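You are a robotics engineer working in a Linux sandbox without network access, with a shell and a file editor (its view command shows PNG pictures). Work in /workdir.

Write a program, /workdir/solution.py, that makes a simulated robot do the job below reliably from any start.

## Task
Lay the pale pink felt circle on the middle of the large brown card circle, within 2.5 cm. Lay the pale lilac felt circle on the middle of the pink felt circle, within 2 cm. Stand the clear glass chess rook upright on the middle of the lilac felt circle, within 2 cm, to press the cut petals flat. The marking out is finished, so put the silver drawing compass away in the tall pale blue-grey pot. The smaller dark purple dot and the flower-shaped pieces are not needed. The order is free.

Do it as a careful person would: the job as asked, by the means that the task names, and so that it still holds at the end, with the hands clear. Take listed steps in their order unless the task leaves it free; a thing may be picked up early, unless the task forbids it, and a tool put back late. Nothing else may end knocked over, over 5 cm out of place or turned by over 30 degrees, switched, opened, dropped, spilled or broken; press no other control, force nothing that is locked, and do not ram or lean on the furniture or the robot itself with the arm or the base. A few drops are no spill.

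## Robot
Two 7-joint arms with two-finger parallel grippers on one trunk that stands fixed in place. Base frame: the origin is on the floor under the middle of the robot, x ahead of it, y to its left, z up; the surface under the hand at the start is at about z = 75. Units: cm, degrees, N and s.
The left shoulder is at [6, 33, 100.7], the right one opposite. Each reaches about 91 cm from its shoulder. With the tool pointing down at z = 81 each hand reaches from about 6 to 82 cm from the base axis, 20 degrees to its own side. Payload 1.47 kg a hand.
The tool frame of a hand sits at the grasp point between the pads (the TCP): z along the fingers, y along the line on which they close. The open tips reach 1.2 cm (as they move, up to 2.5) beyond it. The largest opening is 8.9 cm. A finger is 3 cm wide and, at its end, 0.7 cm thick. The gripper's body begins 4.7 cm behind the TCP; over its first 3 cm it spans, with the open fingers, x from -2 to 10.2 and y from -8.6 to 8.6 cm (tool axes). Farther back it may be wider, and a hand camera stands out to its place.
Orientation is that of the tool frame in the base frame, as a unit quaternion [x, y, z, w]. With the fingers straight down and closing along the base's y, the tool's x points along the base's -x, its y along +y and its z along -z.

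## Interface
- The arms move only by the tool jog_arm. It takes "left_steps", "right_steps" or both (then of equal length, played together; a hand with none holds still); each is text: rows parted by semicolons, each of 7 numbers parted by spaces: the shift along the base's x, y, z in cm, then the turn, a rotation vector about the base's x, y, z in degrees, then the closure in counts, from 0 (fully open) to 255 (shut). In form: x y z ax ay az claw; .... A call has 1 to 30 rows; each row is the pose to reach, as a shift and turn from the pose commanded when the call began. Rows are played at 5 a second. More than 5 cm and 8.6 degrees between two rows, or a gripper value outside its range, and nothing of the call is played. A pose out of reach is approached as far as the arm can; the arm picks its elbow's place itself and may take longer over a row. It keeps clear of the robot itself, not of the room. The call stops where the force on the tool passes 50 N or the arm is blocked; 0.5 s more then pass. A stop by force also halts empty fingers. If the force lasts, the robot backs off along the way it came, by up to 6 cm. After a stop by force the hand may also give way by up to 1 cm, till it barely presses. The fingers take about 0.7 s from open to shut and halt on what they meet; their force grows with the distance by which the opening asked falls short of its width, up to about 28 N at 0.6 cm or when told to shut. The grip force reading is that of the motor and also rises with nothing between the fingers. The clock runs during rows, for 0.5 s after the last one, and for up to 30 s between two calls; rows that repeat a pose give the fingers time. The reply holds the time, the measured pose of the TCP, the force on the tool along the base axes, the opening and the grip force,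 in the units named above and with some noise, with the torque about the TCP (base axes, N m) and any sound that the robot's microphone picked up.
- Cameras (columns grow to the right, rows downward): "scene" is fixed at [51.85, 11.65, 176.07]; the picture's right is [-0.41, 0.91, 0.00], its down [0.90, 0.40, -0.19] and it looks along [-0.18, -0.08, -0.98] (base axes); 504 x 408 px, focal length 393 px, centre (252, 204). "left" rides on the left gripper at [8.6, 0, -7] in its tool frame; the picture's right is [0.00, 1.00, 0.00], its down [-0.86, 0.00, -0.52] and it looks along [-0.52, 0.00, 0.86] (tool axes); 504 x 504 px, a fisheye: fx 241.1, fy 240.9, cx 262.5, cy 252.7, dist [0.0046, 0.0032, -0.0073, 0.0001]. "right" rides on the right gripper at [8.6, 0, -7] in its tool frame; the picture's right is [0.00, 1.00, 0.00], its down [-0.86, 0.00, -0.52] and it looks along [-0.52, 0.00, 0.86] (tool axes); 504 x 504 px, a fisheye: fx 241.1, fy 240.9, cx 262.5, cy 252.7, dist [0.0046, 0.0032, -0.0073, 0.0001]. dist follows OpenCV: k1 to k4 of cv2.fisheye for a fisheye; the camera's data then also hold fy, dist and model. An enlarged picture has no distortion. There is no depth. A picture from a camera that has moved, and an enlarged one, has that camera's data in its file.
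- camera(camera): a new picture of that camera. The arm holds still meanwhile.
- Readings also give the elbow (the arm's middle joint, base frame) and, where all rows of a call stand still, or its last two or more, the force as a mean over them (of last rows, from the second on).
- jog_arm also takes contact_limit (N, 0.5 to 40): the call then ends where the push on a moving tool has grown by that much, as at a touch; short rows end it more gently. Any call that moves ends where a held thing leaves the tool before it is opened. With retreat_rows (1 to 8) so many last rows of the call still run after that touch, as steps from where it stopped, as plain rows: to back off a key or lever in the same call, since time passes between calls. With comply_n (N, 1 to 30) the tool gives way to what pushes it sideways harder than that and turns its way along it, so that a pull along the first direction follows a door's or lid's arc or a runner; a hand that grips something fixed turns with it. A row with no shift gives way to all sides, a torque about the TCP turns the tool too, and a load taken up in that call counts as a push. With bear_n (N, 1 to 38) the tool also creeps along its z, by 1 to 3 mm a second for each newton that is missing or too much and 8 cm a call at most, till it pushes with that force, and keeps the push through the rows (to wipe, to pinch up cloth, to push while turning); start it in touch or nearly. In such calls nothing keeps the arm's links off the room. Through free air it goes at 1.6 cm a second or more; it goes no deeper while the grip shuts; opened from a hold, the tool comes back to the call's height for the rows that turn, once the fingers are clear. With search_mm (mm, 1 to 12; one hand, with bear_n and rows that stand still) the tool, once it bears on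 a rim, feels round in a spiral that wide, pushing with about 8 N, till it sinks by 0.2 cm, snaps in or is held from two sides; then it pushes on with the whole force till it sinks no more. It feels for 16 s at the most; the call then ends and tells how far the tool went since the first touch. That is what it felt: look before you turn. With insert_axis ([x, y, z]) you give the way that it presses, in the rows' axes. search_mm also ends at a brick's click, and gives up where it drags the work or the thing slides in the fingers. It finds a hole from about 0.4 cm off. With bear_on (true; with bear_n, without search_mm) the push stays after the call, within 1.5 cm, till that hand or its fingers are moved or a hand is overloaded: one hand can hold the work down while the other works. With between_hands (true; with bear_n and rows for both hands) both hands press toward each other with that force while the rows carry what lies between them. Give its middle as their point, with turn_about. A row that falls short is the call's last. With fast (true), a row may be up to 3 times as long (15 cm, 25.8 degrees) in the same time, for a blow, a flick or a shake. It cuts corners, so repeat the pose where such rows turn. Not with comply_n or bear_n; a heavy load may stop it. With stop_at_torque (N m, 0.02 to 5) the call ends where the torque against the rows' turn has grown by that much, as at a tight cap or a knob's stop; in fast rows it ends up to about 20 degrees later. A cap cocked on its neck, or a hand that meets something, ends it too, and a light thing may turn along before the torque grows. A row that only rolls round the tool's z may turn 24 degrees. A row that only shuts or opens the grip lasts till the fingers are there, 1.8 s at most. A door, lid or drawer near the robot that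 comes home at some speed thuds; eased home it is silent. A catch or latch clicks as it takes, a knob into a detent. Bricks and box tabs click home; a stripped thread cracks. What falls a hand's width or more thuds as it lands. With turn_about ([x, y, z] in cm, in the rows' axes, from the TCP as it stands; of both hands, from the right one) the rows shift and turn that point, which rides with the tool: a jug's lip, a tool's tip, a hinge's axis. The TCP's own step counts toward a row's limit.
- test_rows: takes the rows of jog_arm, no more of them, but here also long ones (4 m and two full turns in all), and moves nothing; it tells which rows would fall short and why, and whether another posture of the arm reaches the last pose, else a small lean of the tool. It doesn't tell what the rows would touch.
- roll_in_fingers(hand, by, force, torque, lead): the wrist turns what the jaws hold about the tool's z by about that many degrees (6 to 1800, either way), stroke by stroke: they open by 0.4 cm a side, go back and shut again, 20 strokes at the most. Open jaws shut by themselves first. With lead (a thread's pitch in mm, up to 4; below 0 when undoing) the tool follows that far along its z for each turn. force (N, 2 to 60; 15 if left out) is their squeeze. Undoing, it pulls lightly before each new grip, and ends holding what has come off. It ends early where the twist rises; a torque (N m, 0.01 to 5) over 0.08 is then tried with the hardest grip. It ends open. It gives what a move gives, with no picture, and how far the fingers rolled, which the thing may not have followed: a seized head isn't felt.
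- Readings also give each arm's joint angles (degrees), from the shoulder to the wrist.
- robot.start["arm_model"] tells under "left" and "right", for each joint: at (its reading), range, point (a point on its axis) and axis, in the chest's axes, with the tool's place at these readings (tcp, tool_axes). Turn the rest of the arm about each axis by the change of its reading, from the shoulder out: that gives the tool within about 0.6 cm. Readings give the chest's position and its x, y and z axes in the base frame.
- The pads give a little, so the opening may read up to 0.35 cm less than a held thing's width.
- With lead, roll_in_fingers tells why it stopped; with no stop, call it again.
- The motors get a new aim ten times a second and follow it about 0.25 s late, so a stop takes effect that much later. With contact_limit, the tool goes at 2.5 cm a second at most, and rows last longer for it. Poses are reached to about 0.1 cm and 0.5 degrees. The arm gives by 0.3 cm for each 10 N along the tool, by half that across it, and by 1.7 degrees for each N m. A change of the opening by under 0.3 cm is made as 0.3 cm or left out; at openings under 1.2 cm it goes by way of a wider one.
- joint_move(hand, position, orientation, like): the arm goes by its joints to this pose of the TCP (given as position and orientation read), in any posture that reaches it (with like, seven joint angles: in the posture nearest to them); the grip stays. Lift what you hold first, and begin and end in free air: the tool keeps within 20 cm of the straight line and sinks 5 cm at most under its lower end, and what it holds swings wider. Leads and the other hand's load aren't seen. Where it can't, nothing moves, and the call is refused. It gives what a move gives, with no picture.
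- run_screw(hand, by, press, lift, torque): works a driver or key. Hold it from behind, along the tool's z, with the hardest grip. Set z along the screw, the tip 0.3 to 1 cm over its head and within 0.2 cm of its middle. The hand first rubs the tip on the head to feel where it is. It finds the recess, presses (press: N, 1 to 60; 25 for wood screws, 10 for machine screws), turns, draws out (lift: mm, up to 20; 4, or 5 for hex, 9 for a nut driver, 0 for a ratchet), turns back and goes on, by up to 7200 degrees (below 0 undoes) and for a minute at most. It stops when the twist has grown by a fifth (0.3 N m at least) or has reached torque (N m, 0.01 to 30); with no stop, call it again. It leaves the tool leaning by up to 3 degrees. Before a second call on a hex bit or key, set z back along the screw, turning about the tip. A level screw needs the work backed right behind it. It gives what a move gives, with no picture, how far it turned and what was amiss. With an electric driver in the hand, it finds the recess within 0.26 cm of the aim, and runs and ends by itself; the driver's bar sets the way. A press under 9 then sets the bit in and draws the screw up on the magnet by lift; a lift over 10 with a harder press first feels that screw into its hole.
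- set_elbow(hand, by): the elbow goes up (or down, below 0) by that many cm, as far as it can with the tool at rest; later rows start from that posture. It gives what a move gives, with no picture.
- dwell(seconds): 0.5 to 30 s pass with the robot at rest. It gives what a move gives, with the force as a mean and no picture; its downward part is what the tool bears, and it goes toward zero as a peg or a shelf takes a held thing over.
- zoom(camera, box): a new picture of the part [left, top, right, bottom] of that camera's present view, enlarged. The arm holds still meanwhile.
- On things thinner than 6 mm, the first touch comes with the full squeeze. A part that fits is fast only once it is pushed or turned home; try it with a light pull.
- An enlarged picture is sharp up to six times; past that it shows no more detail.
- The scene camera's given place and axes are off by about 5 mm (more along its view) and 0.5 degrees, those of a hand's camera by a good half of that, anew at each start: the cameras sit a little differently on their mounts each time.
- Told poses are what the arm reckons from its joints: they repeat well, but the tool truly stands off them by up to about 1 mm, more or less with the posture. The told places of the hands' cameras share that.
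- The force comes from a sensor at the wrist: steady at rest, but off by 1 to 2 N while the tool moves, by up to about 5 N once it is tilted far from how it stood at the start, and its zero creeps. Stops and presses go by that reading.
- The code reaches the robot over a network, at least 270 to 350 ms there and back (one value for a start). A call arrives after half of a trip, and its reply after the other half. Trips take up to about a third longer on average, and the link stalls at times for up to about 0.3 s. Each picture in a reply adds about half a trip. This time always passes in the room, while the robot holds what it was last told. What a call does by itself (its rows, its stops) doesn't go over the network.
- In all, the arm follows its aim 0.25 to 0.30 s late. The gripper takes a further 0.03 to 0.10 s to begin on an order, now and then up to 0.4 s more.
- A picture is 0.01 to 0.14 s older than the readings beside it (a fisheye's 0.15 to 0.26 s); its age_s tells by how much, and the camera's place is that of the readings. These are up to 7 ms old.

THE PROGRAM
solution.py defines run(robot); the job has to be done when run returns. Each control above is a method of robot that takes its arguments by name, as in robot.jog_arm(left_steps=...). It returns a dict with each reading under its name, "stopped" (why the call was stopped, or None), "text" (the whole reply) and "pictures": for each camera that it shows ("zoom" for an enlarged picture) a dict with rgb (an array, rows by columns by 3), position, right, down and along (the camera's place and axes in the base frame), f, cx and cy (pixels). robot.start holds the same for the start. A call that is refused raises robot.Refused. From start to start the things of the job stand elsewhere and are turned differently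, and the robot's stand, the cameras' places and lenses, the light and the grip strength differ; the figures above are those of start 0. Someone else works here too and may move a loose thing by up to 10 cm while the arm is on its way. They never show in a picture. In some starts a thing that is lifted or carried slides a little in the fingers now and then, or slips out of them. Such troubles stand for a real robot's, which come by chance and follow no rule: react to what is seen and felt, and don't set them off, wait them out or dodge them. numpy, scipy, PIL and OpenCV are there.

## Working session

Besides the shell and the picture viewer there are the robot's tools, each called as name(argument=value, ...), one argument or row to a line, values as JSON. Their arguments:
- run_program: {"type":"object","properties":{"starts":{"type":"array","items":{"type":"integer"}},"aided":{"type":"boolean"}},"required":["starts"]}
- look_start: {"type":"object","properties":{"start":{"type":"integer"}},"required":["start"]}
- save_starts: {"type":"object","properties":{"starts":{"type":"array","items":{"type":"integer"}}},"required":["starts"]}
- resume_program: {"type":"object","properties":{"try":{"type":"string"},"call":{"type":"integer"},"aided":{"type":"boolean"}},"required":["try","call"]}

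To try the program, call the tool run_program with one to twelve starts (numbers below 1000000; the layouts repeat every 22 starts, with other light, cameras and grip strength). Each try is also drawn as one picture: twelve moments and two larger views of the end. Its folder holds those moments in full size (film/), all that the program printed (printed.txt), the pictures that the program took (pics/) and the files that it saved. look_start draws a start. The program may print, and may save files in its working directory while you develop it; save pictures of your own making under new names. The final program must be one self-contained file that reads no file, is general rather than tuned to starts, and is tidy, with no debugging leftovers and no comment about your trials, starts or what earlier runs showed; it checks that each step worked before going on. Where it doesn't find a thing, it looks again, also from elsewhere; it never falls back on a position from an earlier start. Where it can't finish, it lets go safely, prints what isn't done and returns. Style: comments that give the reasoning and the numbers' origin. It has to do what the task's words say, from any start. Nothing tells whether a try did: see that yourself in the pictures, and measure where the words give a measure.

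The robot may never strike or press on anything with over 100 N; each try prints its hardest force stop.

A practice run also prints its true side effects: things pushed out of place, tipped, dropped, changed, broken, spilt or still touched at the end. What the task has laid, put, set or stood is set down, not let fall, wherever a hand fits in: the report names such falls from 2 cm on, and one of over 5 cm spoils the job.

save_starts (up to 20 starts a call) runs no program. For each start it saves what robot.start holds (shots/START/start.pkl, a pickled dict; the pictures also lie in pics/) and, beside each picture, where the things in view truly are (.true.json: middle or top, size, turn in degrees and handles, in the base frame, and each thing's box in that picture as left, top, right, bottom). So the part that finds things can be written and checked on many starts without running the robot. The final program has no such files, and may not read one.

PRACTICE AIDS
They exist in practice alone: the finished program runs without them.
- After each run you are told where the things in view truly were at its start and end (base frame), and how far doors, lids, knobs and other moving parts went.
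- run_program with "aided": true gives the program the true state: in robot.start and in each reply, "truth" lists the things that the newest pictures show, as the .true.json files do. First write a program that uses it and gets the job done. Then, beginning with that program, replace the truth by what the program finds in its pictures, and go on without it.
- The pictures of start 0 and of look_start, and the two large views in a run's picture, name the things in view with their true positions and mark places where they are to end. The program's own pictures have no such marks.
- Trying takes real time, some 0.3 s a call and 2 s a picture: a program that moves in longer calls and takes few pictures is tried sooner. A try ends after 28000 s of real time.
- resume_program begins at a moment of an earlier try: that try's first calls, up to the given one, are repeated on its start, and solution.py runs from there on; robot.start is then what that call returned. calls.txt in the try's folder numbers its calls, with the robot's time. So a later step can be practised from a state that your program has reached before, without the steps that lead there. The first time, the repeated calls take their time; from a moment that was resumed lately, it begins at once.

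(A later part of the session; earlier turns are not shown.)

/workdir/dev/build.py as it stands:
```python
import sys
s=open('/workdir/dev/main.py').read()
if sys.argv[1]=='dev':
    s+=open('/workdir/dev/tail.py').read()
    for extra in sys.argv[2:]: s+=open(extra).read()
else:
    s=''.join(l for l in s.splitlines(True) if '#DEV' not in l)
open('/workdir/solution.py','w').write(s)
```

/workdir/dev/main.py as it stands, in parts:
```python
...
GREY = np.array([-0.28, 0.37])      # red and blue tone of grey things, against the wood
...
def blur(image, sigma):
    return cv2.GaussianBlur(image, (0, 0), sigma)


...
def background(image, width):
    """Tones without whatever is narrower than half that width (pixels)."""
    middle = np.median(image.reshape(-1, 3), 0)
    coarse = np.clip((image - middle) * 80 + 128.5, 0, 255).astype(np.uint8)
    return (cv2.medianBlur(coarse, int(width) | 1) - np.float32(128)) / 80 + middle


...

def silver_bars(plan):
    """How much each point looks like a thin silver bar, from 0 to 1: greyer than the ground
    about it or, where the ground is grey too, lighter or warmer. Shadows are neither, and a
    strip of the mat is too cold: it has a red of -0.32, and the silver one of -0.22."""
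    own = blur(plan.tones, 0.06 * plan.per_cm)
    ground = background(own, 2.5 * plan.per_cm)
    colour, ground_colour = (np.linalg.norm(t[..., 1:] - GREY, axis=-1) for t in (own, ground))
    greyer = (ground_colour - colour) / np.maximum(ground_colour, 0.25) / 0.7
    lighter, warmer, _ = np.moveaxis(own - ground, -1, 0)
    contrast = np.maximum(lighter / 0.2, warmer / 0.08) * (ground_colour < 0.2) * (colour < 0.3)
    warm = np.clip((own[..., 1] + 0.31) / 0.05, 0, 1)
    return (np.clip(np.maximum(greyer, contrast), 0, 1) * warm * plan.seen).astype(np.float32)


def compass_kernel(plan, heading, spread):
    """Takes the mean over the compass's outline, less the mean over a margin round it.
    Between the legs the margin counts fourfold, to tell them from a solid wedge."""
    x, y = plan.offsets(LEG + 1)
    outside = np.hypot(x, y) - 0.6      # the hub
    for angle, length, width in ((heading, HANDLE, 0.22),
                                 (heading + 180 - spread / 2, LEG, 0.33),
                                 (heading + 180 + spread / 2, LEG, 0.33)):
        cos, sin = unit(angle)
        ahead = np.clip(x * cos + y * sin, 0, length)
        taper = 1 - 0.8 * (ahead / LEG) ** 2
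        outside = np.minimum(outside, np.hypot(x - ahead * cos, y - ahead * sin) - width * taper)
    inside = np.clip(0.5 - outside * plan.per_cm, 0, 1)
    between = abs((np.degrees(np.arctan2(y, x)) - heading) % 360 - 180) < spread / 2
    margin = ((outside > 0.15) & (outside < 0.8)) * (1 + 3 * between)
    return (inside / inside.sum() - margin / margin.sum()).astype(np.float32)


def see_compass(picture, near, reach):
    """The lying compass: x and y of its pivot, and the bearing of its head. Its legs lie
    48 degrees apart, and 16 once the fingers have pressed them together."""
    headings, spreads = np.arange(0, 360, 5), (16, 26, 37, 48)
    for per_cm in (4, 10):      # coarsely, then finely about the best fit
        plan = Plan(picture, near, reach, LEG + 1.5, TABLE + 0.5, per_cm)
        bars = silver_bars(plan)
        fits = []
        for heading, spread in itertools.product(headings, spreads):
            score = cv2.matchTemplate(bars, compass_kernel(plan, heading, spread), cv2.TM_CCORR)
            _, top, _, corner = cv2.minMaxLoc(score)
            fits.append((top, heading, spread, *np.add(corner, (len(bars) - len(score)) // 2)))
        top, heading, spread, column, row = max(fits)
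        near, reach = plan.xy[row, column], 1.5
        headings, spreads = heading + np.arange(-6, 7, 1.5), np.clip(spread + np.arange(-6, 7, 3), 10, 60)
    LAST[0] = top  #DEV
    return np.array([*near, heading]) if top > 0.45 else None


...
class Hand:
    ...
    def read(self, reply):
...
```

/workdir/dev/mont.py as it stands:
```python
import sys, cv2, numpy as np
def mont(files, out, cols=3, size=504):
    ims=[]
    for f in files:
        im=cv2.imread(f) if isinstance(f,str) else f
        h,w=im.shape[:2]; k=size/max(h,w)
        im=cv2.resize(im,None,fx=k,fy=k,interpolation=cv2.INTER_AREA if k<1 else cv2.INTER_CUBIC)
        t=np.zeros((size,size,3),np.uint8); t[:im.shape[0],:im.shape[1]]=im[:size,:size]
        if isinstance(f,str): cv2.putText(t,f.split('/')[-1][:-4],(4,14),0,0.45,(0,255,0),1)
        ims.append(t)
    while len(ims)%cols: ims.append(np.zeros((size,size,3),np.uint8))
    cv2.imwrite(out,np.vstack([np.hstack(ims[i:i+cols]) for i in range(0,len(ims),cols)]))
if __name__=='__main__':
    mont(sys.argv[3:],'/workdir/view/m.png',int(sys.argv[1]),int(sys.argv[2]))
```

```bash
cd /workdir; sed -n 330,640p dev/main.py
```

```text
            fits.append((top, heading, spread, *np.add(corner, (len(bars) - len(score)) // 2)))
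        top, heading, spread, column, row = max(fits)
        near, reach = plan.xy[row, column], 1.5
        headings, spreads = heading + np.arange(-6, 7, 1.5), np.clip(spread + np.arange(-6, 7, 3), 10, 60)
    LAST[0] = top  #DEV
    return np.array([*near, heading]) if top > 0.45 else None


def see_change(before, after):
    """A function that tells, from 0 to 1, how much two pictures from one place differ at
    given points. Exposure and shadows change broad areas, and are left out."""
    # The arm settles by a few pixels between the two, so they are first laid on each other.
    old, new = (cv2.cvtColor(picture['rgb'], cv2.COLOR_RGB2GRAY) for picture in (before, after))
    corners = cv2.goodFeaturesToTrack(old, 200, 0.01, 12)
    warp, _ = cv2.estimateAffine2D(corners, cv2.calcOpticalFlowPyrLK(old, new, corners, None)[0],
                                   ransacReprojThreshold=1)
    aligned = cv2.warpAffine(before['rgb'], warp, new.shape[::-1], borderMode=cv2.BORDER_REPLICATE)
    difference = blur(tones(after['rgb']) - tones(aligned), 1)
    thin = np.linalg.norm(difference - background(difference, 61), axis=-1)
    change = np.clip(thin / 0.2, 0, 1)

    def at(points):
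        column, row = np.moveaxis(np.rint(project(after, points)).astype(int), -1, 0)
        return change[row.clip(0, len(change) - 1), column.clip(0, change.shape[1] - 1)].mean()

    return at


def see_held_compass(change, tcp, turn):
    """Sag and slide of the compass in the fingers, from the side; None if it is not there."""
    fits = []
    # The last 0.9 cm, needle and lead, are too thin to show.
    lengths, past = np.linspace(3, LEG - 1.1, 30), np.linspace(LEG - 0.6, LEG + 0.4, 6)
    for sag, slide in itertools.product(np.arange(-30, 92, 1.5), np.arange(-1.5, 2.6, 0.25)):
        across = turn.apply([unit(sag)[1], 0, unit(sag)[0]])
        legs, beyond = (tcp + held_compass(sag, slide, part) @ turn.as_matrix().T
                        for part in (lengths, past))
        for shift in np.arange(-0.9, 1, 0.15):       # the camera's own error
            beside = np.stack([legs + (shift + side) * across for side in (-1, 1)])
            on = legs + shift * across
            score = (change(on) - change(beside)
                     + 0.25 * (change(on[:, -6:]) - change(beyond + shift * across)))
            # That error can mimic a small sag or slide, so no change at all is preferred.
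            fits.append((score - 0.02 * min(abs(sag), 5) - 0.08 * min(abs(slide), 1), sag, slide))
    score, sag, slide = max(fits)
    LAST[0] = score  #DEV
    return (sag, slide) if score > 0.45 else None


# How to see each thing, and the height at which a picture of it is enlarged, if it is.
SIGHT = {
    'card': (see_card, None),
    'pink': (lambda *view: see_felt(*view, lilac=False), None),
    'lilac': (lambda *view: see_felt(*view, lilac=True), None),
    'pot': (see_pot, None),
    'rook': (see_rook, 77.5),
    'compass': (see_compass, 75.5),
}


# -------------------------------------------------------------------- motion

class Hand:
    """One arm with its gripper and camera. Its yaw is counted on past a full turn,
    so that the wrist always rolls the way that its stop allows."""

    def __init__(self, robot, side):
        self.robot, self.side = robot, side
        self.sign = 1 if side == 'left' else -1
        self.shoulder = np.array([6, 33 * self.sign])
        self.claw = 0
        self.yaw = 0
        self.camera_error = np.zeros(3)     # in the tool frame
        self.read(robot.start)

    def read(self, reply):
        self.position = np.array(reply[self.side + '_position'], float)
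        self.turn = Rotation.from_quat(reply[self.side + '_orientation'])
        self.opening = reply[self.side + '_opening']
        self.support = reply[self.side + '_wrist_force'][2]
        _, closing, fingers = self.turn.as_matrix().T
        self.yaw += (bearing(closing) - 90 - self.yaw + 180) % 360 - 180
        self.pitch = bearing([-fingers[2], -fingers[:2] @ unit(self.yaw)])

    def outward(self, place):
        """The yaw with the camera on the far side of a place: the middle of the wrist's range."""
        return bearing(place[:2] - self.shoulder) + 180 * self.sign

    def allowed(self, yaw, place):
        """The yaw nearest to this one that the wrist can take at a place. Its stop leaves
        a gap of about 35 degrees, with the camera toward the shoulder."""
        middle = self.outward(place) - 11 * self.sign
        return middle + np.clip((yaw - middle + 180) % 360 - 180, -162, 162)

    def play(self, rows, **options):
        text = '; '.join(' '.join(f'{value:.3f}' for value in row[:6]) + f' {round(row[6])}'
                         for row in rows)
        reply = self.robot.jog_arm(**{self.side + '_steps': text}, **options)
        self.read(reply)
        return reply['stopped']

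    def move(self, goal, yaw=None, pitch=None, step=4.0, touch=None):
        """Goes straight to a pose, by that step a row. With touch (N) it may stop at a
        contact, and tells whether it has; any other stop or shortfall is trouble."""
        start = np.array([*self.position, self.yaw, self.pitch])
        way = np.array([*goal, self.yaw if yaw is None else yaw,
                        self.pitch if pitch is None else pitch]) - start
        # Rows may turn by 8.6 degrees, and a call has 30 at most.
        count = math.ceil(max(np.linalg.norm(way[:3]) / step, np.linalg.norm(way[3:]) / 7.5, 1))
        poses = start + np.outer(np.arange(1, count + 1) / count, way)
        for first in range(0, count, 22):
            rows = [[*(pose[:3] - self.position),
                     *(attitude(*pose[3:]) * self.turn.inv()).as_rotvec(degrees=True), self.claw]
                    for pose in poses[first:first + 22]]
            stopped = self.play(rows, **({'contact_limit': touch} if touch else {}))
            if stopped and touch:
                return True
            if stopped:
                raise Trouble(f'the {self.side} hand was stopped: {stopped}')
            if np.linalg.norm(self.position - poses[first:first + 22][-1, :3]) > 1:
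                raise OutOfReach(f'the {self.side} hand cannot reach {np.round(goal)}')
        return False

    def lift(self, height, step=2.0):
        if self.position[2] < height - 0.5:
            self.move([*self.position[:2], height], step=step)

    def travel(self, place, height, yaw, pitch=0):
        """Goes over a place, clear of all that stands on the way."""
        self.lift(HOVER)
        self.move([*place[:2], max(height, HOVER)], yaw, pitch)
        if height < HOVER:
            self.move([*place[:2], height], step=2)

    def park(self):
        """Out of the other arm's way and the scene camera's view."""
        place = np.array([32, 40 * self.sign])
        if apart(self.position, place) > 1:
            self.lift(SURVEY - 4)
            self.move([*place, 108], self.outward(place), 0)

    def look_down(self, place):
        """Brings the camera straight over a place. With the hand leaning by 30 degrees it
        looks along its axis, where it sees best; close to the shoulder there is no room for that."""
        yaw = self.outward(place)
        pitch = float(np.clip(2 * (apart(place, self.shoulder) - 26), 0, 30))
        goal = np.array([*place[:2], SURVEY + 7]) - attitude(yaw, pitch).apply(CAMERA)
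        self.lift(HOVER)
        self.claw = 0       # wide open, the fingers hide the least
        self.move(goal, yaw, pitch)

    def feel_down(self, expected):
        """Lowers the TCP until it touches, about at the expected height, and tells where.
        The arm stops 0.3 s late, so the last centimetres go at 0.75 cm a second."""
        place = self.position[:2]
        if not (self.move([*place, expected + 1.2], step=0.5, touch=4)
                or self.move([*place, expected - 1.5], step=0.15, touch=2)):
            raise Trouble(f'the {self.side} hand has found nothing to touch')
        return self.position[2]

    def fingers(self, opening, rows=6, **options):
        """Brings the fingers to an opening, evenly over that many rows."""
        claw = 255 * (1 - opening / STROKE)
        claws = [*np.linspace(self.claw, claw, rows + 1)[1:], claw, claw]
        self.claw = claw
        self.play([[0] * 6 + [value] for value in claws], **options)

    def picture(self, centre=None, reach=None):
        """A picture; with a centre, enlarged to that reach about it."""
        whole = self.robot.camera(camera=self.side)['pictures'][self.side]
        picture = whole = with_wood(whole)
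        if centre is not None:
            pixel = project(whole, centre)
            half = whole['f'] * math.atan(reach / np.linalg.norm(centre - whole['position']))
            box = np.clip([*(pixel - half), *(pixel + half)], 0, len(whole['rgb']))
            picture = self.robot.zoom(camera=self.side, box=[int(v) for v in box])['pictures']['zoom']
        return dict(picture, wood=whole['wood'],
                    position=picture['position'] + self.turn.apply(self.camera_error))

    def see(self, name, near, reach):
        """Where a new picture shows a thing, within about that reach of a place; or None."""
        finder, height = SIGHT[name]
        near = np.array(near[:2])
        if height is None:
            return finder(self.picture(), near, reach)
        size = LEG if name == 'compass' else 2.5
        return finder(self.picture(np.array([*near, height]), reach + size), near, reach)


# ----------------------------------------------------------------------- job

class Job:
    def __init__(self, robot):
        self.robot = robot
        self.left, self.right = Hand(robot, 'left'), Hand(robot, 'right')
        self.places = {}        # where each thing was last seen
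        self.homes = {}         # where each was first taken from
        self.load = None        # hand and name of what is being carried
        self.searches = 0
        self.pinches = 0        # failed pinches in a row

    def make_way(self, hand):
        (self.right if hand is self.left else self.left).park()

    # Finding things

    def overview(self):
        """First guesses from the scene camera, good to 1.5 cm. It does not show the glass."""
        self.left.park()
        self.right.park()
        picture = with_wood(self.robot.camera(camera='scene')['pictures']['scene'])
        for name in ('card', 'pink', 'lilac', 'pot', 'compass'):
            place = SIGHT[name][0](picture, MIDDLE, 34)
            if place is not None:
                self.places[name] = place

    def viewpoints(self, hand, name):
        """Where the thing was last seen, then a grid over the table from there outward.
        The grid keeps to the middle strip, since tall things stand at both ends, and
        is shifted from search to search, to give other views."""
        last = self.places.get(name)
        if last is not None and apart(last, hand.shoulder) < CAMERA_REACH:
            yield last[:2]
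        self.searches += 1
        shift = 5 * (self.searches % 3 - 1)
        grid = np.array(list(itertools.product(np.arange(32, 80, 15) + shift, range(-20, 26, 15))))
        yield from sorted((spot for spot in grid if 28 < apart(spot, hand.shoulder) < CAMERA_REACH),
                          key=lambda spot: apart(spot, MIDDLE if last is None else last))

    def sightings(self, hand, name):
        """Yields places of the thing for as long as the caller turns them down."""
        self.make_way(hand)
        for spot in self.viewpoints(hand, name):
            for _ in range(2):      # a thing that has just been moved is still close by
                with contextlib.suppress(OutOfReach):       # nearly over it will do
                    hand.look_down(spot)
                place = hand.see(name, spot, 10)
                if place is None:
                    break
                yield place
        raise Trouble(f'the {name} is nowhere to be seen')

    def find(self, hand, name):
        """Place of a thing; the camera ends straight over it."""
        for place in self.sightings(hand, name):
            if apart(hand.position + hand.turn.apply(CAMERA), place) > 1:
                hand.look_down(place)
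                place = hand.see(name, place, 3)
            if place is not None:
                self.places[name] = place
                return place

    def approach(self, hand, name, grip, opening):
        """Brings the open fingers close over a thing, and sees that it is still there.
        grip(place) gives the TCP's x and y, the yaw and the pitch for it."""
        for place in self.sightings(hand, name):
            spot, yaw, pitch = grip(place)
            if apart(spot, hand.shoulder) > UPRIGHT_REACH + 4 + REACH_PER_DEGREE * pitch:
                continue
            hand.fingers(opening, 1)
            hand.travel(spot, HOVER, yaw, pitch)
            place = hand.see(name, place, 3)
            if place is None:
                continue
            spot, yaw, pitch = grip(place)
            hand.move([*spot, CLOSE], yaw, pitch, step=2)
            again = hand.see(name, place, 3)
            if again is not None and apart(again, place) < 0.8:
                self.places[name] = place
                self.homes.setdefault(name, place[:2])
                return place

    def calibrate(self, hand):
        """The camera sits about 3 mm off its given place. That error turns with the hand,
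        so it is half the difference between two views of one disc from opposite sides."""
        place = self.find(hand, 'pink')
        views = []
        for side in (-90, 90):
            hand.travel(place, HOVER, hand.outward(place) + side)
            views.append(hand.see('pink', place, 3))
        if views[0] is None or views[1] is None or apart(*views) > 2.5:
            raise Trouble('the pink circle has moved between two views')
        hand.camera_error += hand.turn.inv().apply([*(views[0] - views[1]) / 2, 0])

    # Holding things

    def check_hold(self):
        """Shut on nothing, the fingers read 0; on the felt 0.25, the compass 1.2, the rook 2."""
        hand, name = self.load
        least, most = {'compass': (0.8, 1.7), 'rook': (1.6, 2.5)}.get(name, (0.14, 0.8))
        if not least < hand.opening < most:
            raise Trouble(f'the fingers stand {hand.opening:.2f} cm apart: no proper hold on the {name}')

    def carry(self, goal, yaw=None, pitch=None, step=2.0):
        hand, name = self.load
        try:
            hand.move(goal, yaw, pitch, step)
        finally:
            self.places[name] = hand.position[:2]       # where to look, should it have fallen
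        self.check_hold()

    def let_go(self):
        """Lays down whatever is still held after trouble, where it came from, and backs off."""
        if self.load is None:
            return
        hand, name = self.load
        hand.fingers(0, 1)
        if hand.opening > 0.14:
            home = self.homes[name]
            self.make_way(hand)
            if apart(hand.position, home) > 1.5:
```

```bash
cd /workdir; sed -n 640,900p dev/main.py; cat dev/t14.py; cat dev/t20.py; cat dev/brief.py
```

```text
            if apart(hand.position, home) > 1.5:
                # The compass goes back over the pot's rim; the others stay low.
                hand.lift(SURVEY if name == 'compass' else CLOSE)
                hand.move([*home, hand.position[2]], hand.allowed(hand.yaw, home),
                          hand.pitch if name == 'rook' else 0, step=2)
            hand.feel_down(ROOK_TOP + 0.6 if name == 'rook' else TABLE + FINGERTIP)
            hand.fingers(hand.opening + 2.5)
            self.places[name] = home
        else:
            # Shut on nothing, they may still rest on the thing, and be stopped as they leave it.
            hand.move(hand.position + [0, 0, 2], step=1, touch=10)
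        self.load = None
        hand.lift(HOVER)

    # The compass

    def compass_step(self):
        """What is still to do about the compass, or None."""
        pot = self.find(self.left, 'pot')
        picture = self.left.picture(np.array([*pot, POT_RIM]), 5)
        return None if pot_is_filled(picture, pot) else self.stow_compass

    def take_compass(self):
        """Takes it just under the pivot, with the head toward the camera. The fingers
        press the legs together, so that they go into the pot."""
        hand = self.left

        def grip(place):
            spot = place[:2] - HELD_PIVOT[0] * unit(place[2])
            return spot, hand.allowed(place[2] + 180, spot), 0

        # The open legs are 2.6 cm wide at the fingers' far edge; this leaves 1.1 cm a side.
        self.approach(hand, 'compass', grip, 4.8)
        if hand.feel_down(TABLE + FINGERTIP) > TABLE + FINGERTIP + 1.2:
            raise Trouble('the fingers have met something over the compass')
        # The legs are only 0.5 cm high, and a finger may have landed on the edge of the mat,
        # so the hand feels down anew as the fingers come in. They grow 0.15 cm longer in all,
        # and are lifted by as much, not to drag a piece of felt along.
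        for opening in (2.9, 2.0):
            hand.move(hand.position + [0, 0, 0.15])
            hand.fingers(opening, 4)
            hand.move(hand.position - [0, 0, 1], step=0.1, touch=2)
        hand.move(hand.position + [0, 0, 0.12])
        support = hand.support
        hand.fingers(0, 6)
        self.load = hand, 'compass'
        self.check_hold()
        if hand.support > support + 3:
            raise Trouble('the fingers have ridden up on the compass')
        self.carry(hand.position + [0, 0, 3], step=1)
        self.carry([*hand.position[:2], HOVER - 2])

    def watch_pot(self, pot, aim):
        """Turns the right camera on the space over the pot, from 40 cm to the side."""
        hand = self.right
        camera = np.array([*(pot - 40 * unit(aim + 75)), 104])
        yaw = hand.allowed(aim + 75, camera)
        hand.move(camera - attitude(yaw, -40).apply(CAMERA), yaw, -40)

    def stow_compass(self):
        hand = self.left
        self.take_compass()

        # The pot is placed anew from close by, with the camera nearly over it.
        pot = self.places['pot']
        yaw = hand.outward(pot)
        ahead = -unit(yaw)
        self.carry([*(pot - 10 * ahead), HOVER + 2], yaw, step=3)
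        pot = hand.see('pot', pot, 3)
        if pot is None:
            raise Trouble('the pot is no longer where it was')

        # The compass may have turned in the fingers. The other camera tells how it hangs,
        # from a picture without it and one with it.
        self.carry([*(pot - 18 * ahead), HOVER + 2])
        self.watch_pot(pot, yaw - 180)
        view = np.array([*(pot + ahead), POT_RIM + 5.5]), 9
        before = self.right.picture(*view)
        self.carry([*pot, POT_RIM + 12], pitch=65)
        change = see_change(before, self.right.picture(*view))
        hang = see_held_compass(change, hand.position, hand.turn)
        if hang is None:
            raise Trouble('the compass does not hang from the fingers as it should')

        # The points start over the middle of the mouth, where they have the most room.
        pitch, beyond, height = deepest_fit(*hang)
        points = attitude(yaw, pitch).apply(held_compass(*hang, [LEG]).mean((0, 1)))
        self.carry([*pot, POT_RIM + 1.5] - points, yaw, pitch, step=1)
        goal = np.array([*(pot + beyond * ahead), height])
        if hand.move(goal, step=0.4, touch=2) and hand.position[2] > height + 1.5:
            raise Trouble('the compass has touched something on its way into the pot')
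        self.check_hold()
        hand.fingers(2.0, 3)
        self.load = None
        hand.move(hand.position + [0, 0, 3] - hand.turn.apply([0, 0, 6]), step=1)
        self.right.park()
        hand.lift(SURVEY)

    # The stack

    def stack_step(self):
        """What is still to do about the stack, or None."""
        hand = self.right
        former = self.places.get('card')
        card = self.find(hand, 'card')
        seen = {'card': card}
        for name in LAYERS[1:]:
            brought = name in self.places and apart(self.places[name], card) < 14
            seen[name] = hand.see(name, card, 5) if brought else None
        if seen['lilac'] is not None and former is not None and 'pink' in self.places:
            pink = self.places['pink'] + card - former
            if apart(pink, seen['lilac']) < 4:
                seen['pink'] = pink     # covered, so where on the card it was last seen
        self.places.update({name: place for name, place in seen.items() if place is not None})

        for level, (below, name) in enumerate(zip(LAYERS, LAYERS[1:]), 1):
            if seen[name] is not None and apart(seen[name], seen[below]) < LIMITS[name]:
                continue
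            for above in LAYERS[:level:-1]:
                if seen[above] is not None and apart(seen[above], card) < 6:
                    return lambda: self.shift(above, None)
            return lambda: self.shift(name, below)
        return None

    def shift(self, name, below):
        """Puts a layer on the one below it or, without that, back where it came from."""
        if name == 'rook':
            self.take_rook()
            self.set_rook(self.bring_over(below))
        else:
            width = self.take_felt(name)
            self.lay_felt(self.bring_over(below), width)

    def bring_over(self, below):
        """Carries the load until the camera is over its target, and places that anew."""
        hand, name = self.load
        if below is None:
            return self.homes[name]
        target = self.places[below]
        self.carry([*(target - hand.turn.apply(CAMERA)[:2].clip(-9, 9)), hand.position[2]], step=2.5)
        target = hand.see(below, target, 3)
        if target is None:
            raise Trouble(f'the {below} circle is no longer where it was')
        self.places[below] = target
        return target

    def take_felt(self, name):
        """Pinches up a fold in the middle of the circle, and tells from what opening.
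        A narrow fold leaves little crease; after a miss it takes more, and bears harder."""
        hand = self.right
        width, force = 2.8 + 0.4 * min(self.pinches, 3), 3 + min(self.pinches, 3)
        # One yaw for both circles lays their creases into each other.
        yaw = hand.outward(self.places['card'])
        self.approach(hand, name, lambda place: (place, yaw, 0), width)
        if hand.feel_down(TABLE + FINGERTIP) > TABLE + FINGERTIP + 1.8:
            raise Trouble(f'the fingers have met something over the {name} circle')
        hand.fingers(width, 1, bear_n=force)
        hand.fingers(0, bear_n=force)
        self.load = hand, name
        self.pinches += 1
        self.check_hold()
        self.carry(hand.position + [0, 0, 3.5], step=1)
        self.pinches = 0
        return width

    def lay_felt(self, target, width):
        """Spreads the fold again as it was gathered, and pats its crease flat."""
        hand, name = self.load
        self.carry([*target, hand.position[2]])
        hand.feel_down(TABLE + FINGERTIP + 0.2)
        self.check_hold()
        hand.fingers(0, 1, bear_n=3)
        hand.fingers(width, bear_n=3)       # wider, the fingers would drag the card
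        self.load = None
        hand.move(hand.position + [0, 0, 3], step=1)
        hand.fingers(0.2, 2)
        hand.feel_down(TABLE + FINGERTIP + 0.2)
        hand.fingers(0.2, 4, bear_n=5)
        hand.lift(CLOSE)
        hand.fingers(6, 1)

    def take_rook(self):
        """Takes the crown between the pads, which then reach 1 cm under it."""
        hand = self.right

        def grip(place):
            # Far out the hand has to lean; the pads still lie flat on the crown.
            lacking = apart(place, hand.shoulder) - UPRIGHT_REACH
            pitch = float(np.clip(lacking / REACH_PER_DEGREE, 0, 35))
            yaw = hand.outward(place)
            if 'pot' in self.places and apart(place, self.places['pot']) < 15 and not pitch:
                yaw = hand.allowed(bearing(self.places['pot'] - place), place)   # camera averted
            return place - attitude(yaw, pitch).apply([0, 0, 1])[:2], yaw, pitch

        self.approach(hand, 'rook', grip, 6)
        if hand.move([*hand.position[:2], ROOK_TOP + 0.6], step=0.5, touch=3):
            raise Trouble('the fingers have met something beside the rook')
        hand.fingers(0, 8)
        self.load = hand, 'rook'
        self.check_hold()
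        self.carry(hand.position + [0, 0, 2], step=0.7)

    def set_rook(self, target):
        hand, _ = self.load
        spot = target - hand.turn.apply([0, 0, 1])[:2]
        # Higher for the last stretch: the crease stands up 1 cm, and the rook may hang low.
        self.carry([*hand.position[:2], CLOSE])
        self.carry([*spot, CLOSE])
        hand.feel_down(ROOK_TOP + 0.7)
        self.check_hold()
        hand.fingers(0, 3, bear_n=4)
        hand.fingers(5.5)
        self.load = None
        hand.lift(HOVER)

    # The whole

    def attempt(self, action):
        """Runs an action with empty hands, and tells whether it went through."""
        try:
            self.let_go()
            action()
        except (Trouble, self.robot.Refused) as trouble:
            print('Trouble:', trouble)
            return False
        return True

    def see_through(self, next_step, rounds):
        """Looks and acts by turns, and tells whether a look has found nothing left to do."""
        for rounds_left in range(rounds, -1, -1):
            due = []
            if not self.attempt(lambda: due.append(next_step())):
                continue
            if due[0] is None:
                return True
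            if rounds_left:
                self.attempt(due[0])
        return False


def run(robot):
    job = Job(robot)
    job.attempt(job.overview)
    for hand in (job.right, job.left):
        any(job.attempt(lambda: job.calibrate(hand)) for _ in range(2))
    stowed = job.see_through(job.compass_step, 6)
    stacked = job.see_through(job.stack_step, 14)
    job.attempt(job.left.park)
    job.attempt(job.right.park)
    if not stowed:
        print('Not done: the compass is not in the pot.')
    if not stacked:
        print('Not done: the felt circles and the rook do not all lie on the middle of the card.')
    if stowed and stacked:
        print('Done: the stack is built, and the compass is in the pot.')
from t13 import *
import t13, os

def one(d):
    name,p,near,reach,t=d
    piv=None if t is None or t['centre'][2]>76.5 else np.array(t['centre'][:2])+3.5*unit(t['yaw'])
    o=M.see_compass(p,near,reach); s=M.LAST[0]; o=np.zeros(3) if o is None else o
    hit=piv is not None and apart(o,piv)<2.4
    row='%.2f %s r%d %s'%(s,name,reach,np.round(o))
    return ('T' if hit else 'M' if piv is not None and abs(piv-near).max()<reach-1 else 'F'),row
sc=[]
for s in sorted(map(int,os.listdir('/workdir/shots'))):
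    sc.append(('scene%d'%s,M.with_wood(start(s)['pictures']['scene']),M.MIDDLE,34,truth(s).get('drawing compass')))
from multiprocessing import Pool
with Pool(2) as P:
    for data_ in (list(D.values()),sc):
        R=P.map(one,data_)
        for k,n in (('T',12),('M',14),('F',6)):
            r=sorted(x[1] for x in R if x[0]==k); print(k,len(r)); print('  '+'\n  '.join((r if k=='T' else r[::-1])[:n]))
from t13 import *
from mont import mont
ims=[]
for n,c in (('start20/36',(33,-22)),('start1119/28',(36,-3)),('start7/153',(49,21)),('start1106/102',(61.5,8))):
    _,p,near,reach,t=D[n]
    pl=M.Plan(p,np.array(c),3,4,75.5,14); own=blur(pl.tones,.8)
    px=M.project(p,np.dstack([pl.xy,np.full(pl.xy.shape[:2],75.5)])).astype(np.float32)
    b=bars2(pl)>.8; print(n,p['wood'].round(2),[np.percentile(own[b][:,k],[10,50,90]).round(2) for k in range(3)])
    ims+= [cv2.remap(p['rgb'][:,:,::-1].copy(),px,None,cv2.INTER_CUBIC)]+[cv2.cvtColor((b*255).astype(np.uint8),cv2.COLOR_GRAY2BGR) for b in (bars2(pl),silver_bars(pl))]
mont(ims,'/workdir/view/m.png',6,230)
import sys,re,glob
for d in sorted(sum((glob.glob('/workdir/runs/'+a+'*') for a in sys.argv[1:]),[])):
    try: L=open(d+'/out.txt').read().split('\n')
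    except FileNotFoundError: print(d,'no out'); continue
    sc={}; 
    print('==',d.split('/')[-1])
    for l in L:
        m=re.search(r'SEE (\w+) pic (\d+) (None|\[.*?\]) score (\S+) err (None|\[.*?\]) true (.*)',l)
        if m:
            n,pic,p,s,e,t=m.groups()
            big=e!='None' and max(abs(float(v)) for v in e[1:-1].split())>1.0
            sc.setdefault(n,[]).append(('-' if p=='None' else '!' if big else '')+s.replace('0.','.'))
            if big: print('  BIG',l.strip()[:130])
        elif 'PRINT' in l and 'Done' not in l: print(' ',l.strip().replace("'",'').replace(' ','',0)[:330])
        elif 'FN' in l and 'deepest' not in l and 'False 0.0 ' not in l: print(' ',re.sub(r'np.float\d+|\{.*','',re.sub(r'(\.\d\d)\d+',r'\1',l.strip()))[:100])
        elif 'out of reach' in l or 'sound' in l.lower() or 'heard' in l.lower() or 'blocked' in l: print('  NOTE',l.strip()[:30],l.strip()[-130:])
    print('  ',' | '.join(k+' '+' '.join(v) for k,v in sc.items()))
```

```bash
cd /workdir; python3 - <<'E'
p='dev/main.py'; s=open(p).read()
old=s[s.index('def silver_bars'):s.index('def compass_kernel')]
new='''def silver_bars(plan):
    """How much each point looks like a thin silver bar, from 0 to 1: greyer than the ground
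    about it or, where the ground is grey too, lighter or warmer. Shadows are neither. A strip
    of the mat is too cold, with a red of -0.32; silver has -0.22, unless it glares."""
    own = blur(plan.tones, 0.06 * plan.per_cm)
    ground = background(own, 2.5 * plan.per_cm)
    colour, ground_colour = (np.linalg.norm(t[..., 1:] - GREY, axis=-1) for t in (own, ground))
    greyer = (ground_colour - colour) / np.maximum(ground_colour, 0.25) / 0.7
    lighter, warmer, _ = np.moveaxis(own - ground, -1, 0)
    contrast = np.maximum(lighter / 0.2, warmer / 0.08) * (ground_colour < 0.2) * (colour < 0.3)
    metal = np.maximum((own[..., 1] + 0.31) / 0.05, (own[..., 0] - 0.2) / 0.15)
    return (np.maximum(greyer, contrast).clip(0, 1) * metal.clip(0, 1) * plan.seen).astype(np.float32)


'''
s=s.replace(old,new); open(p,'w').write(s)
E
cd dev; time OMP_NUM_THREADS=1 python3 t14.py
```

```text
T 64
  0.50 start5/65 r10 [ 42.  10. 247.]
  0.55 start10/80 r10 [ 45.  -5. 273.]
  0.55 start5/105 r10 [ 42.  10. 250.]
  0.56 start10/77 r10 [ 45.  -5. 274.]
  0.56 start5/102 r10 [ 42.  10. 248.]
  0.56 start5/53 r10 [ 42.  10. 248.]
  0.56 start5/56 r10 [ 42.  10. 248.]
  0.58 start1119/28 r10 [39. -3. 18.]
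  0.59 start5/196 r10 [ 42.  10. 248.]
  0.60 start10/74 r10 [ 45.  -5. 273.]
  0.61 start1017/30 r10 [ 37.  -1. 300.]
  0.64 start1017/37 r3 [ 37.  -1. 300.]
M 0
  
F 129
  0.54 start1106/181 r10 [68. 12. 40.]
  0.49 start7/153 r10 [ 50.  18. 286.]
  0.49 start1106/84 r10 [ 64.   9. 234.]
  0.47 start7/150 r10 [75. 27. 80.]
  0.46 start7/159 r10 [ 50.  18. 281.]
  0.45 start1106/207 r10 [75. 33. 77.]
T 41
  0.57 scene1009 r34 [39. -2. 22.]
  0.58 scene17 r34 [52.  2. 26.]
  0.59 scene1006 r34 [ 35.   3. 220.]
  0.60 scene1005 r34 [45. -8. 43.]
  0.60 scene1015 r34 [ 42.  -1. 294.]
  0.61 scene10 r34 [ 31. -20. 286.]
  0.61 scene19 r34 [39. -3. 22.]
  0.62 scene1017 r34 [ 37.  -0. 300.]
  0.62 scene21 r34 [ 26. -16. 130.]
  0.63 scene6 r34 [ 32.  -6. 156.]
  0.64 scene1 r34 [ 44.  -8. 350.]
  0.64 scene1007 r34 [51.  4. 26.]
M 1
  0.45 scene11 r34 [ 57.  -1. 253.]
F 0
  
real	1m32.765s
user	2m54.411s
sys	0m0.648s
```

```bash
cd /workdir; python3 - <<'E'
p='dev/main.py'; s=open(p).read()
s=s.replace('''    48 degrees apart, and 16 once the fingers have pressed them together."""
    headings, spreads = np.arange(0, 360, 5), (16, 26, 37, 48)
''','''    48 degrees apart, and 16 once the fingers have pressed them together. A wide view is
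    only a lead, so it may score less than the close ones that follow it."""
    least = 0.52 if reach <= 5 else 0.43
    headings, spreads = np.arange(0, 360, 5), (16, 26, 37, 48)
''')
s=s.replace("if top > 0.45 else None\n\n\ndef see_change","if top > least else None\n\n\ndef see_change")
open(p,'w').write(s)
E
grep -n "top > " dev/main.py; python3 dev/build.py dev; cat dev/tail.py
```

```text
337:    return np.array([*near, heading]) if top > least else None


# ---- development logging
import json as _json, builtins as _b, time as _time
_out = open('out.txt', 'w'); _LOG = []; _T = {}; _now = [0]
_N = {'card': 'large card circle', 'pink': 'pink felt circle', 'lilac': 'lilac felt circle', 'pot': 'pencil pot', 'compass': 'drawing compass', 'rook': 'glass chess rook'}
def log(*a): _b.print('%5.0f' % _now[0], *a, file=_out, flush=True)
def print(*a): log('PRINT', *a); _b.print(*[str(x)[:110] for x in a])
class _Proxy:
    def __init__(s, r): s.r = r; s.start = r.start; s.Refused = r.Refused; s.n = 0
    def __getattr__(s, k):
        def f(**kw):
            r = getattr(s.r, k)(**kw); s.n += 1; _now[0] = r.get('t', 0)
            if k in ('camera', 'zoom'):
                tr = {t['name']: t for t in r.get('truth') or [] if t['name'] in _N.values() or t['name'] == 'compass leg'}
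                _T.update(tr)
                _LOG.append({'tag': k, 'n': s.n, 'truth': tr, 'r': {a: v for a, v in r.items() if a.startswith(('left', 'right'))}})
                _json.dump(_LOG, open('log.json', 'w'))
            else:
                h = 'left' if 'left_steps' in kw else 'right'
                note = [l[:150] for l in r['text'].split('\n') if 'out of reach' in l or 'sound' in l.lower() or 'heard' in l.lower()]
                log('   #%d' % s.n, h[0], np.round(r[h + '_position'], 1), 'o', r[h + '_opening'], 'F', r[h + '_wrist_force'], 'J', r[h + '_joint angles'][4:], 'ez', r[h + '_elbow'][2], {a: v for a, v in kw.items() if 'steps' not in a} or '', (r['stopped'] or '')[:160], note or '')
            return r
        return f
def _truth(name):
    t = _T.get(_N[name])
    if not t: return None
    c = np.array(t['centre'][:2])
    return c + 3.5 * unit(t['yaw']) if name == 'compass' else c
_see = Hand.see
def see(s, name, near, reach):
    p = _see(s, name, near, reach); t = _truth(name)
    _LOG[-1]['tag'] = 'see_' + name; _LOG[-1]['near'] = [float(v) for v in near[:2]]; _LOG[-1]['reach'] = reach; _LOG[-1]['err'] = s.camera_error.tolist()
    log('SEE', name, 'pic', _LOG[-1]['n'], None if p is None else np.round(p, 2), 'score %.2f' % LAST[0], 'err', None if p is None or t is None else np.round(p[:2] - t, 2), 'true', None if t is None else t.round(1))
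    return p
Hand.see = see
def _wrap(name):
    g = globals()[name]
    def f(*a):
        r = g(*a); c = _T.get('drawing compass', {})
        if _LOG: _LOG[-1]['tag'] = name
        log('FN', name, r, LAST[0], {k: c.get(k) for k in ('centre', 'tilt', 'foot_top_z')}); return r
    globals()[name] = f
for _n in ('pot_is_filled', 'see_held_compass', 'deepest_fit'): _wrap(_n)
_run = run
def run(robot):
    _run(_Proxy(robot))
    log('END', {k: [_T[v].get(a) for a in ('centre', 'tilt', 'top_z', 'lies_open') if a in _T[v]] for k, v in _N.items() if v in _T})
```

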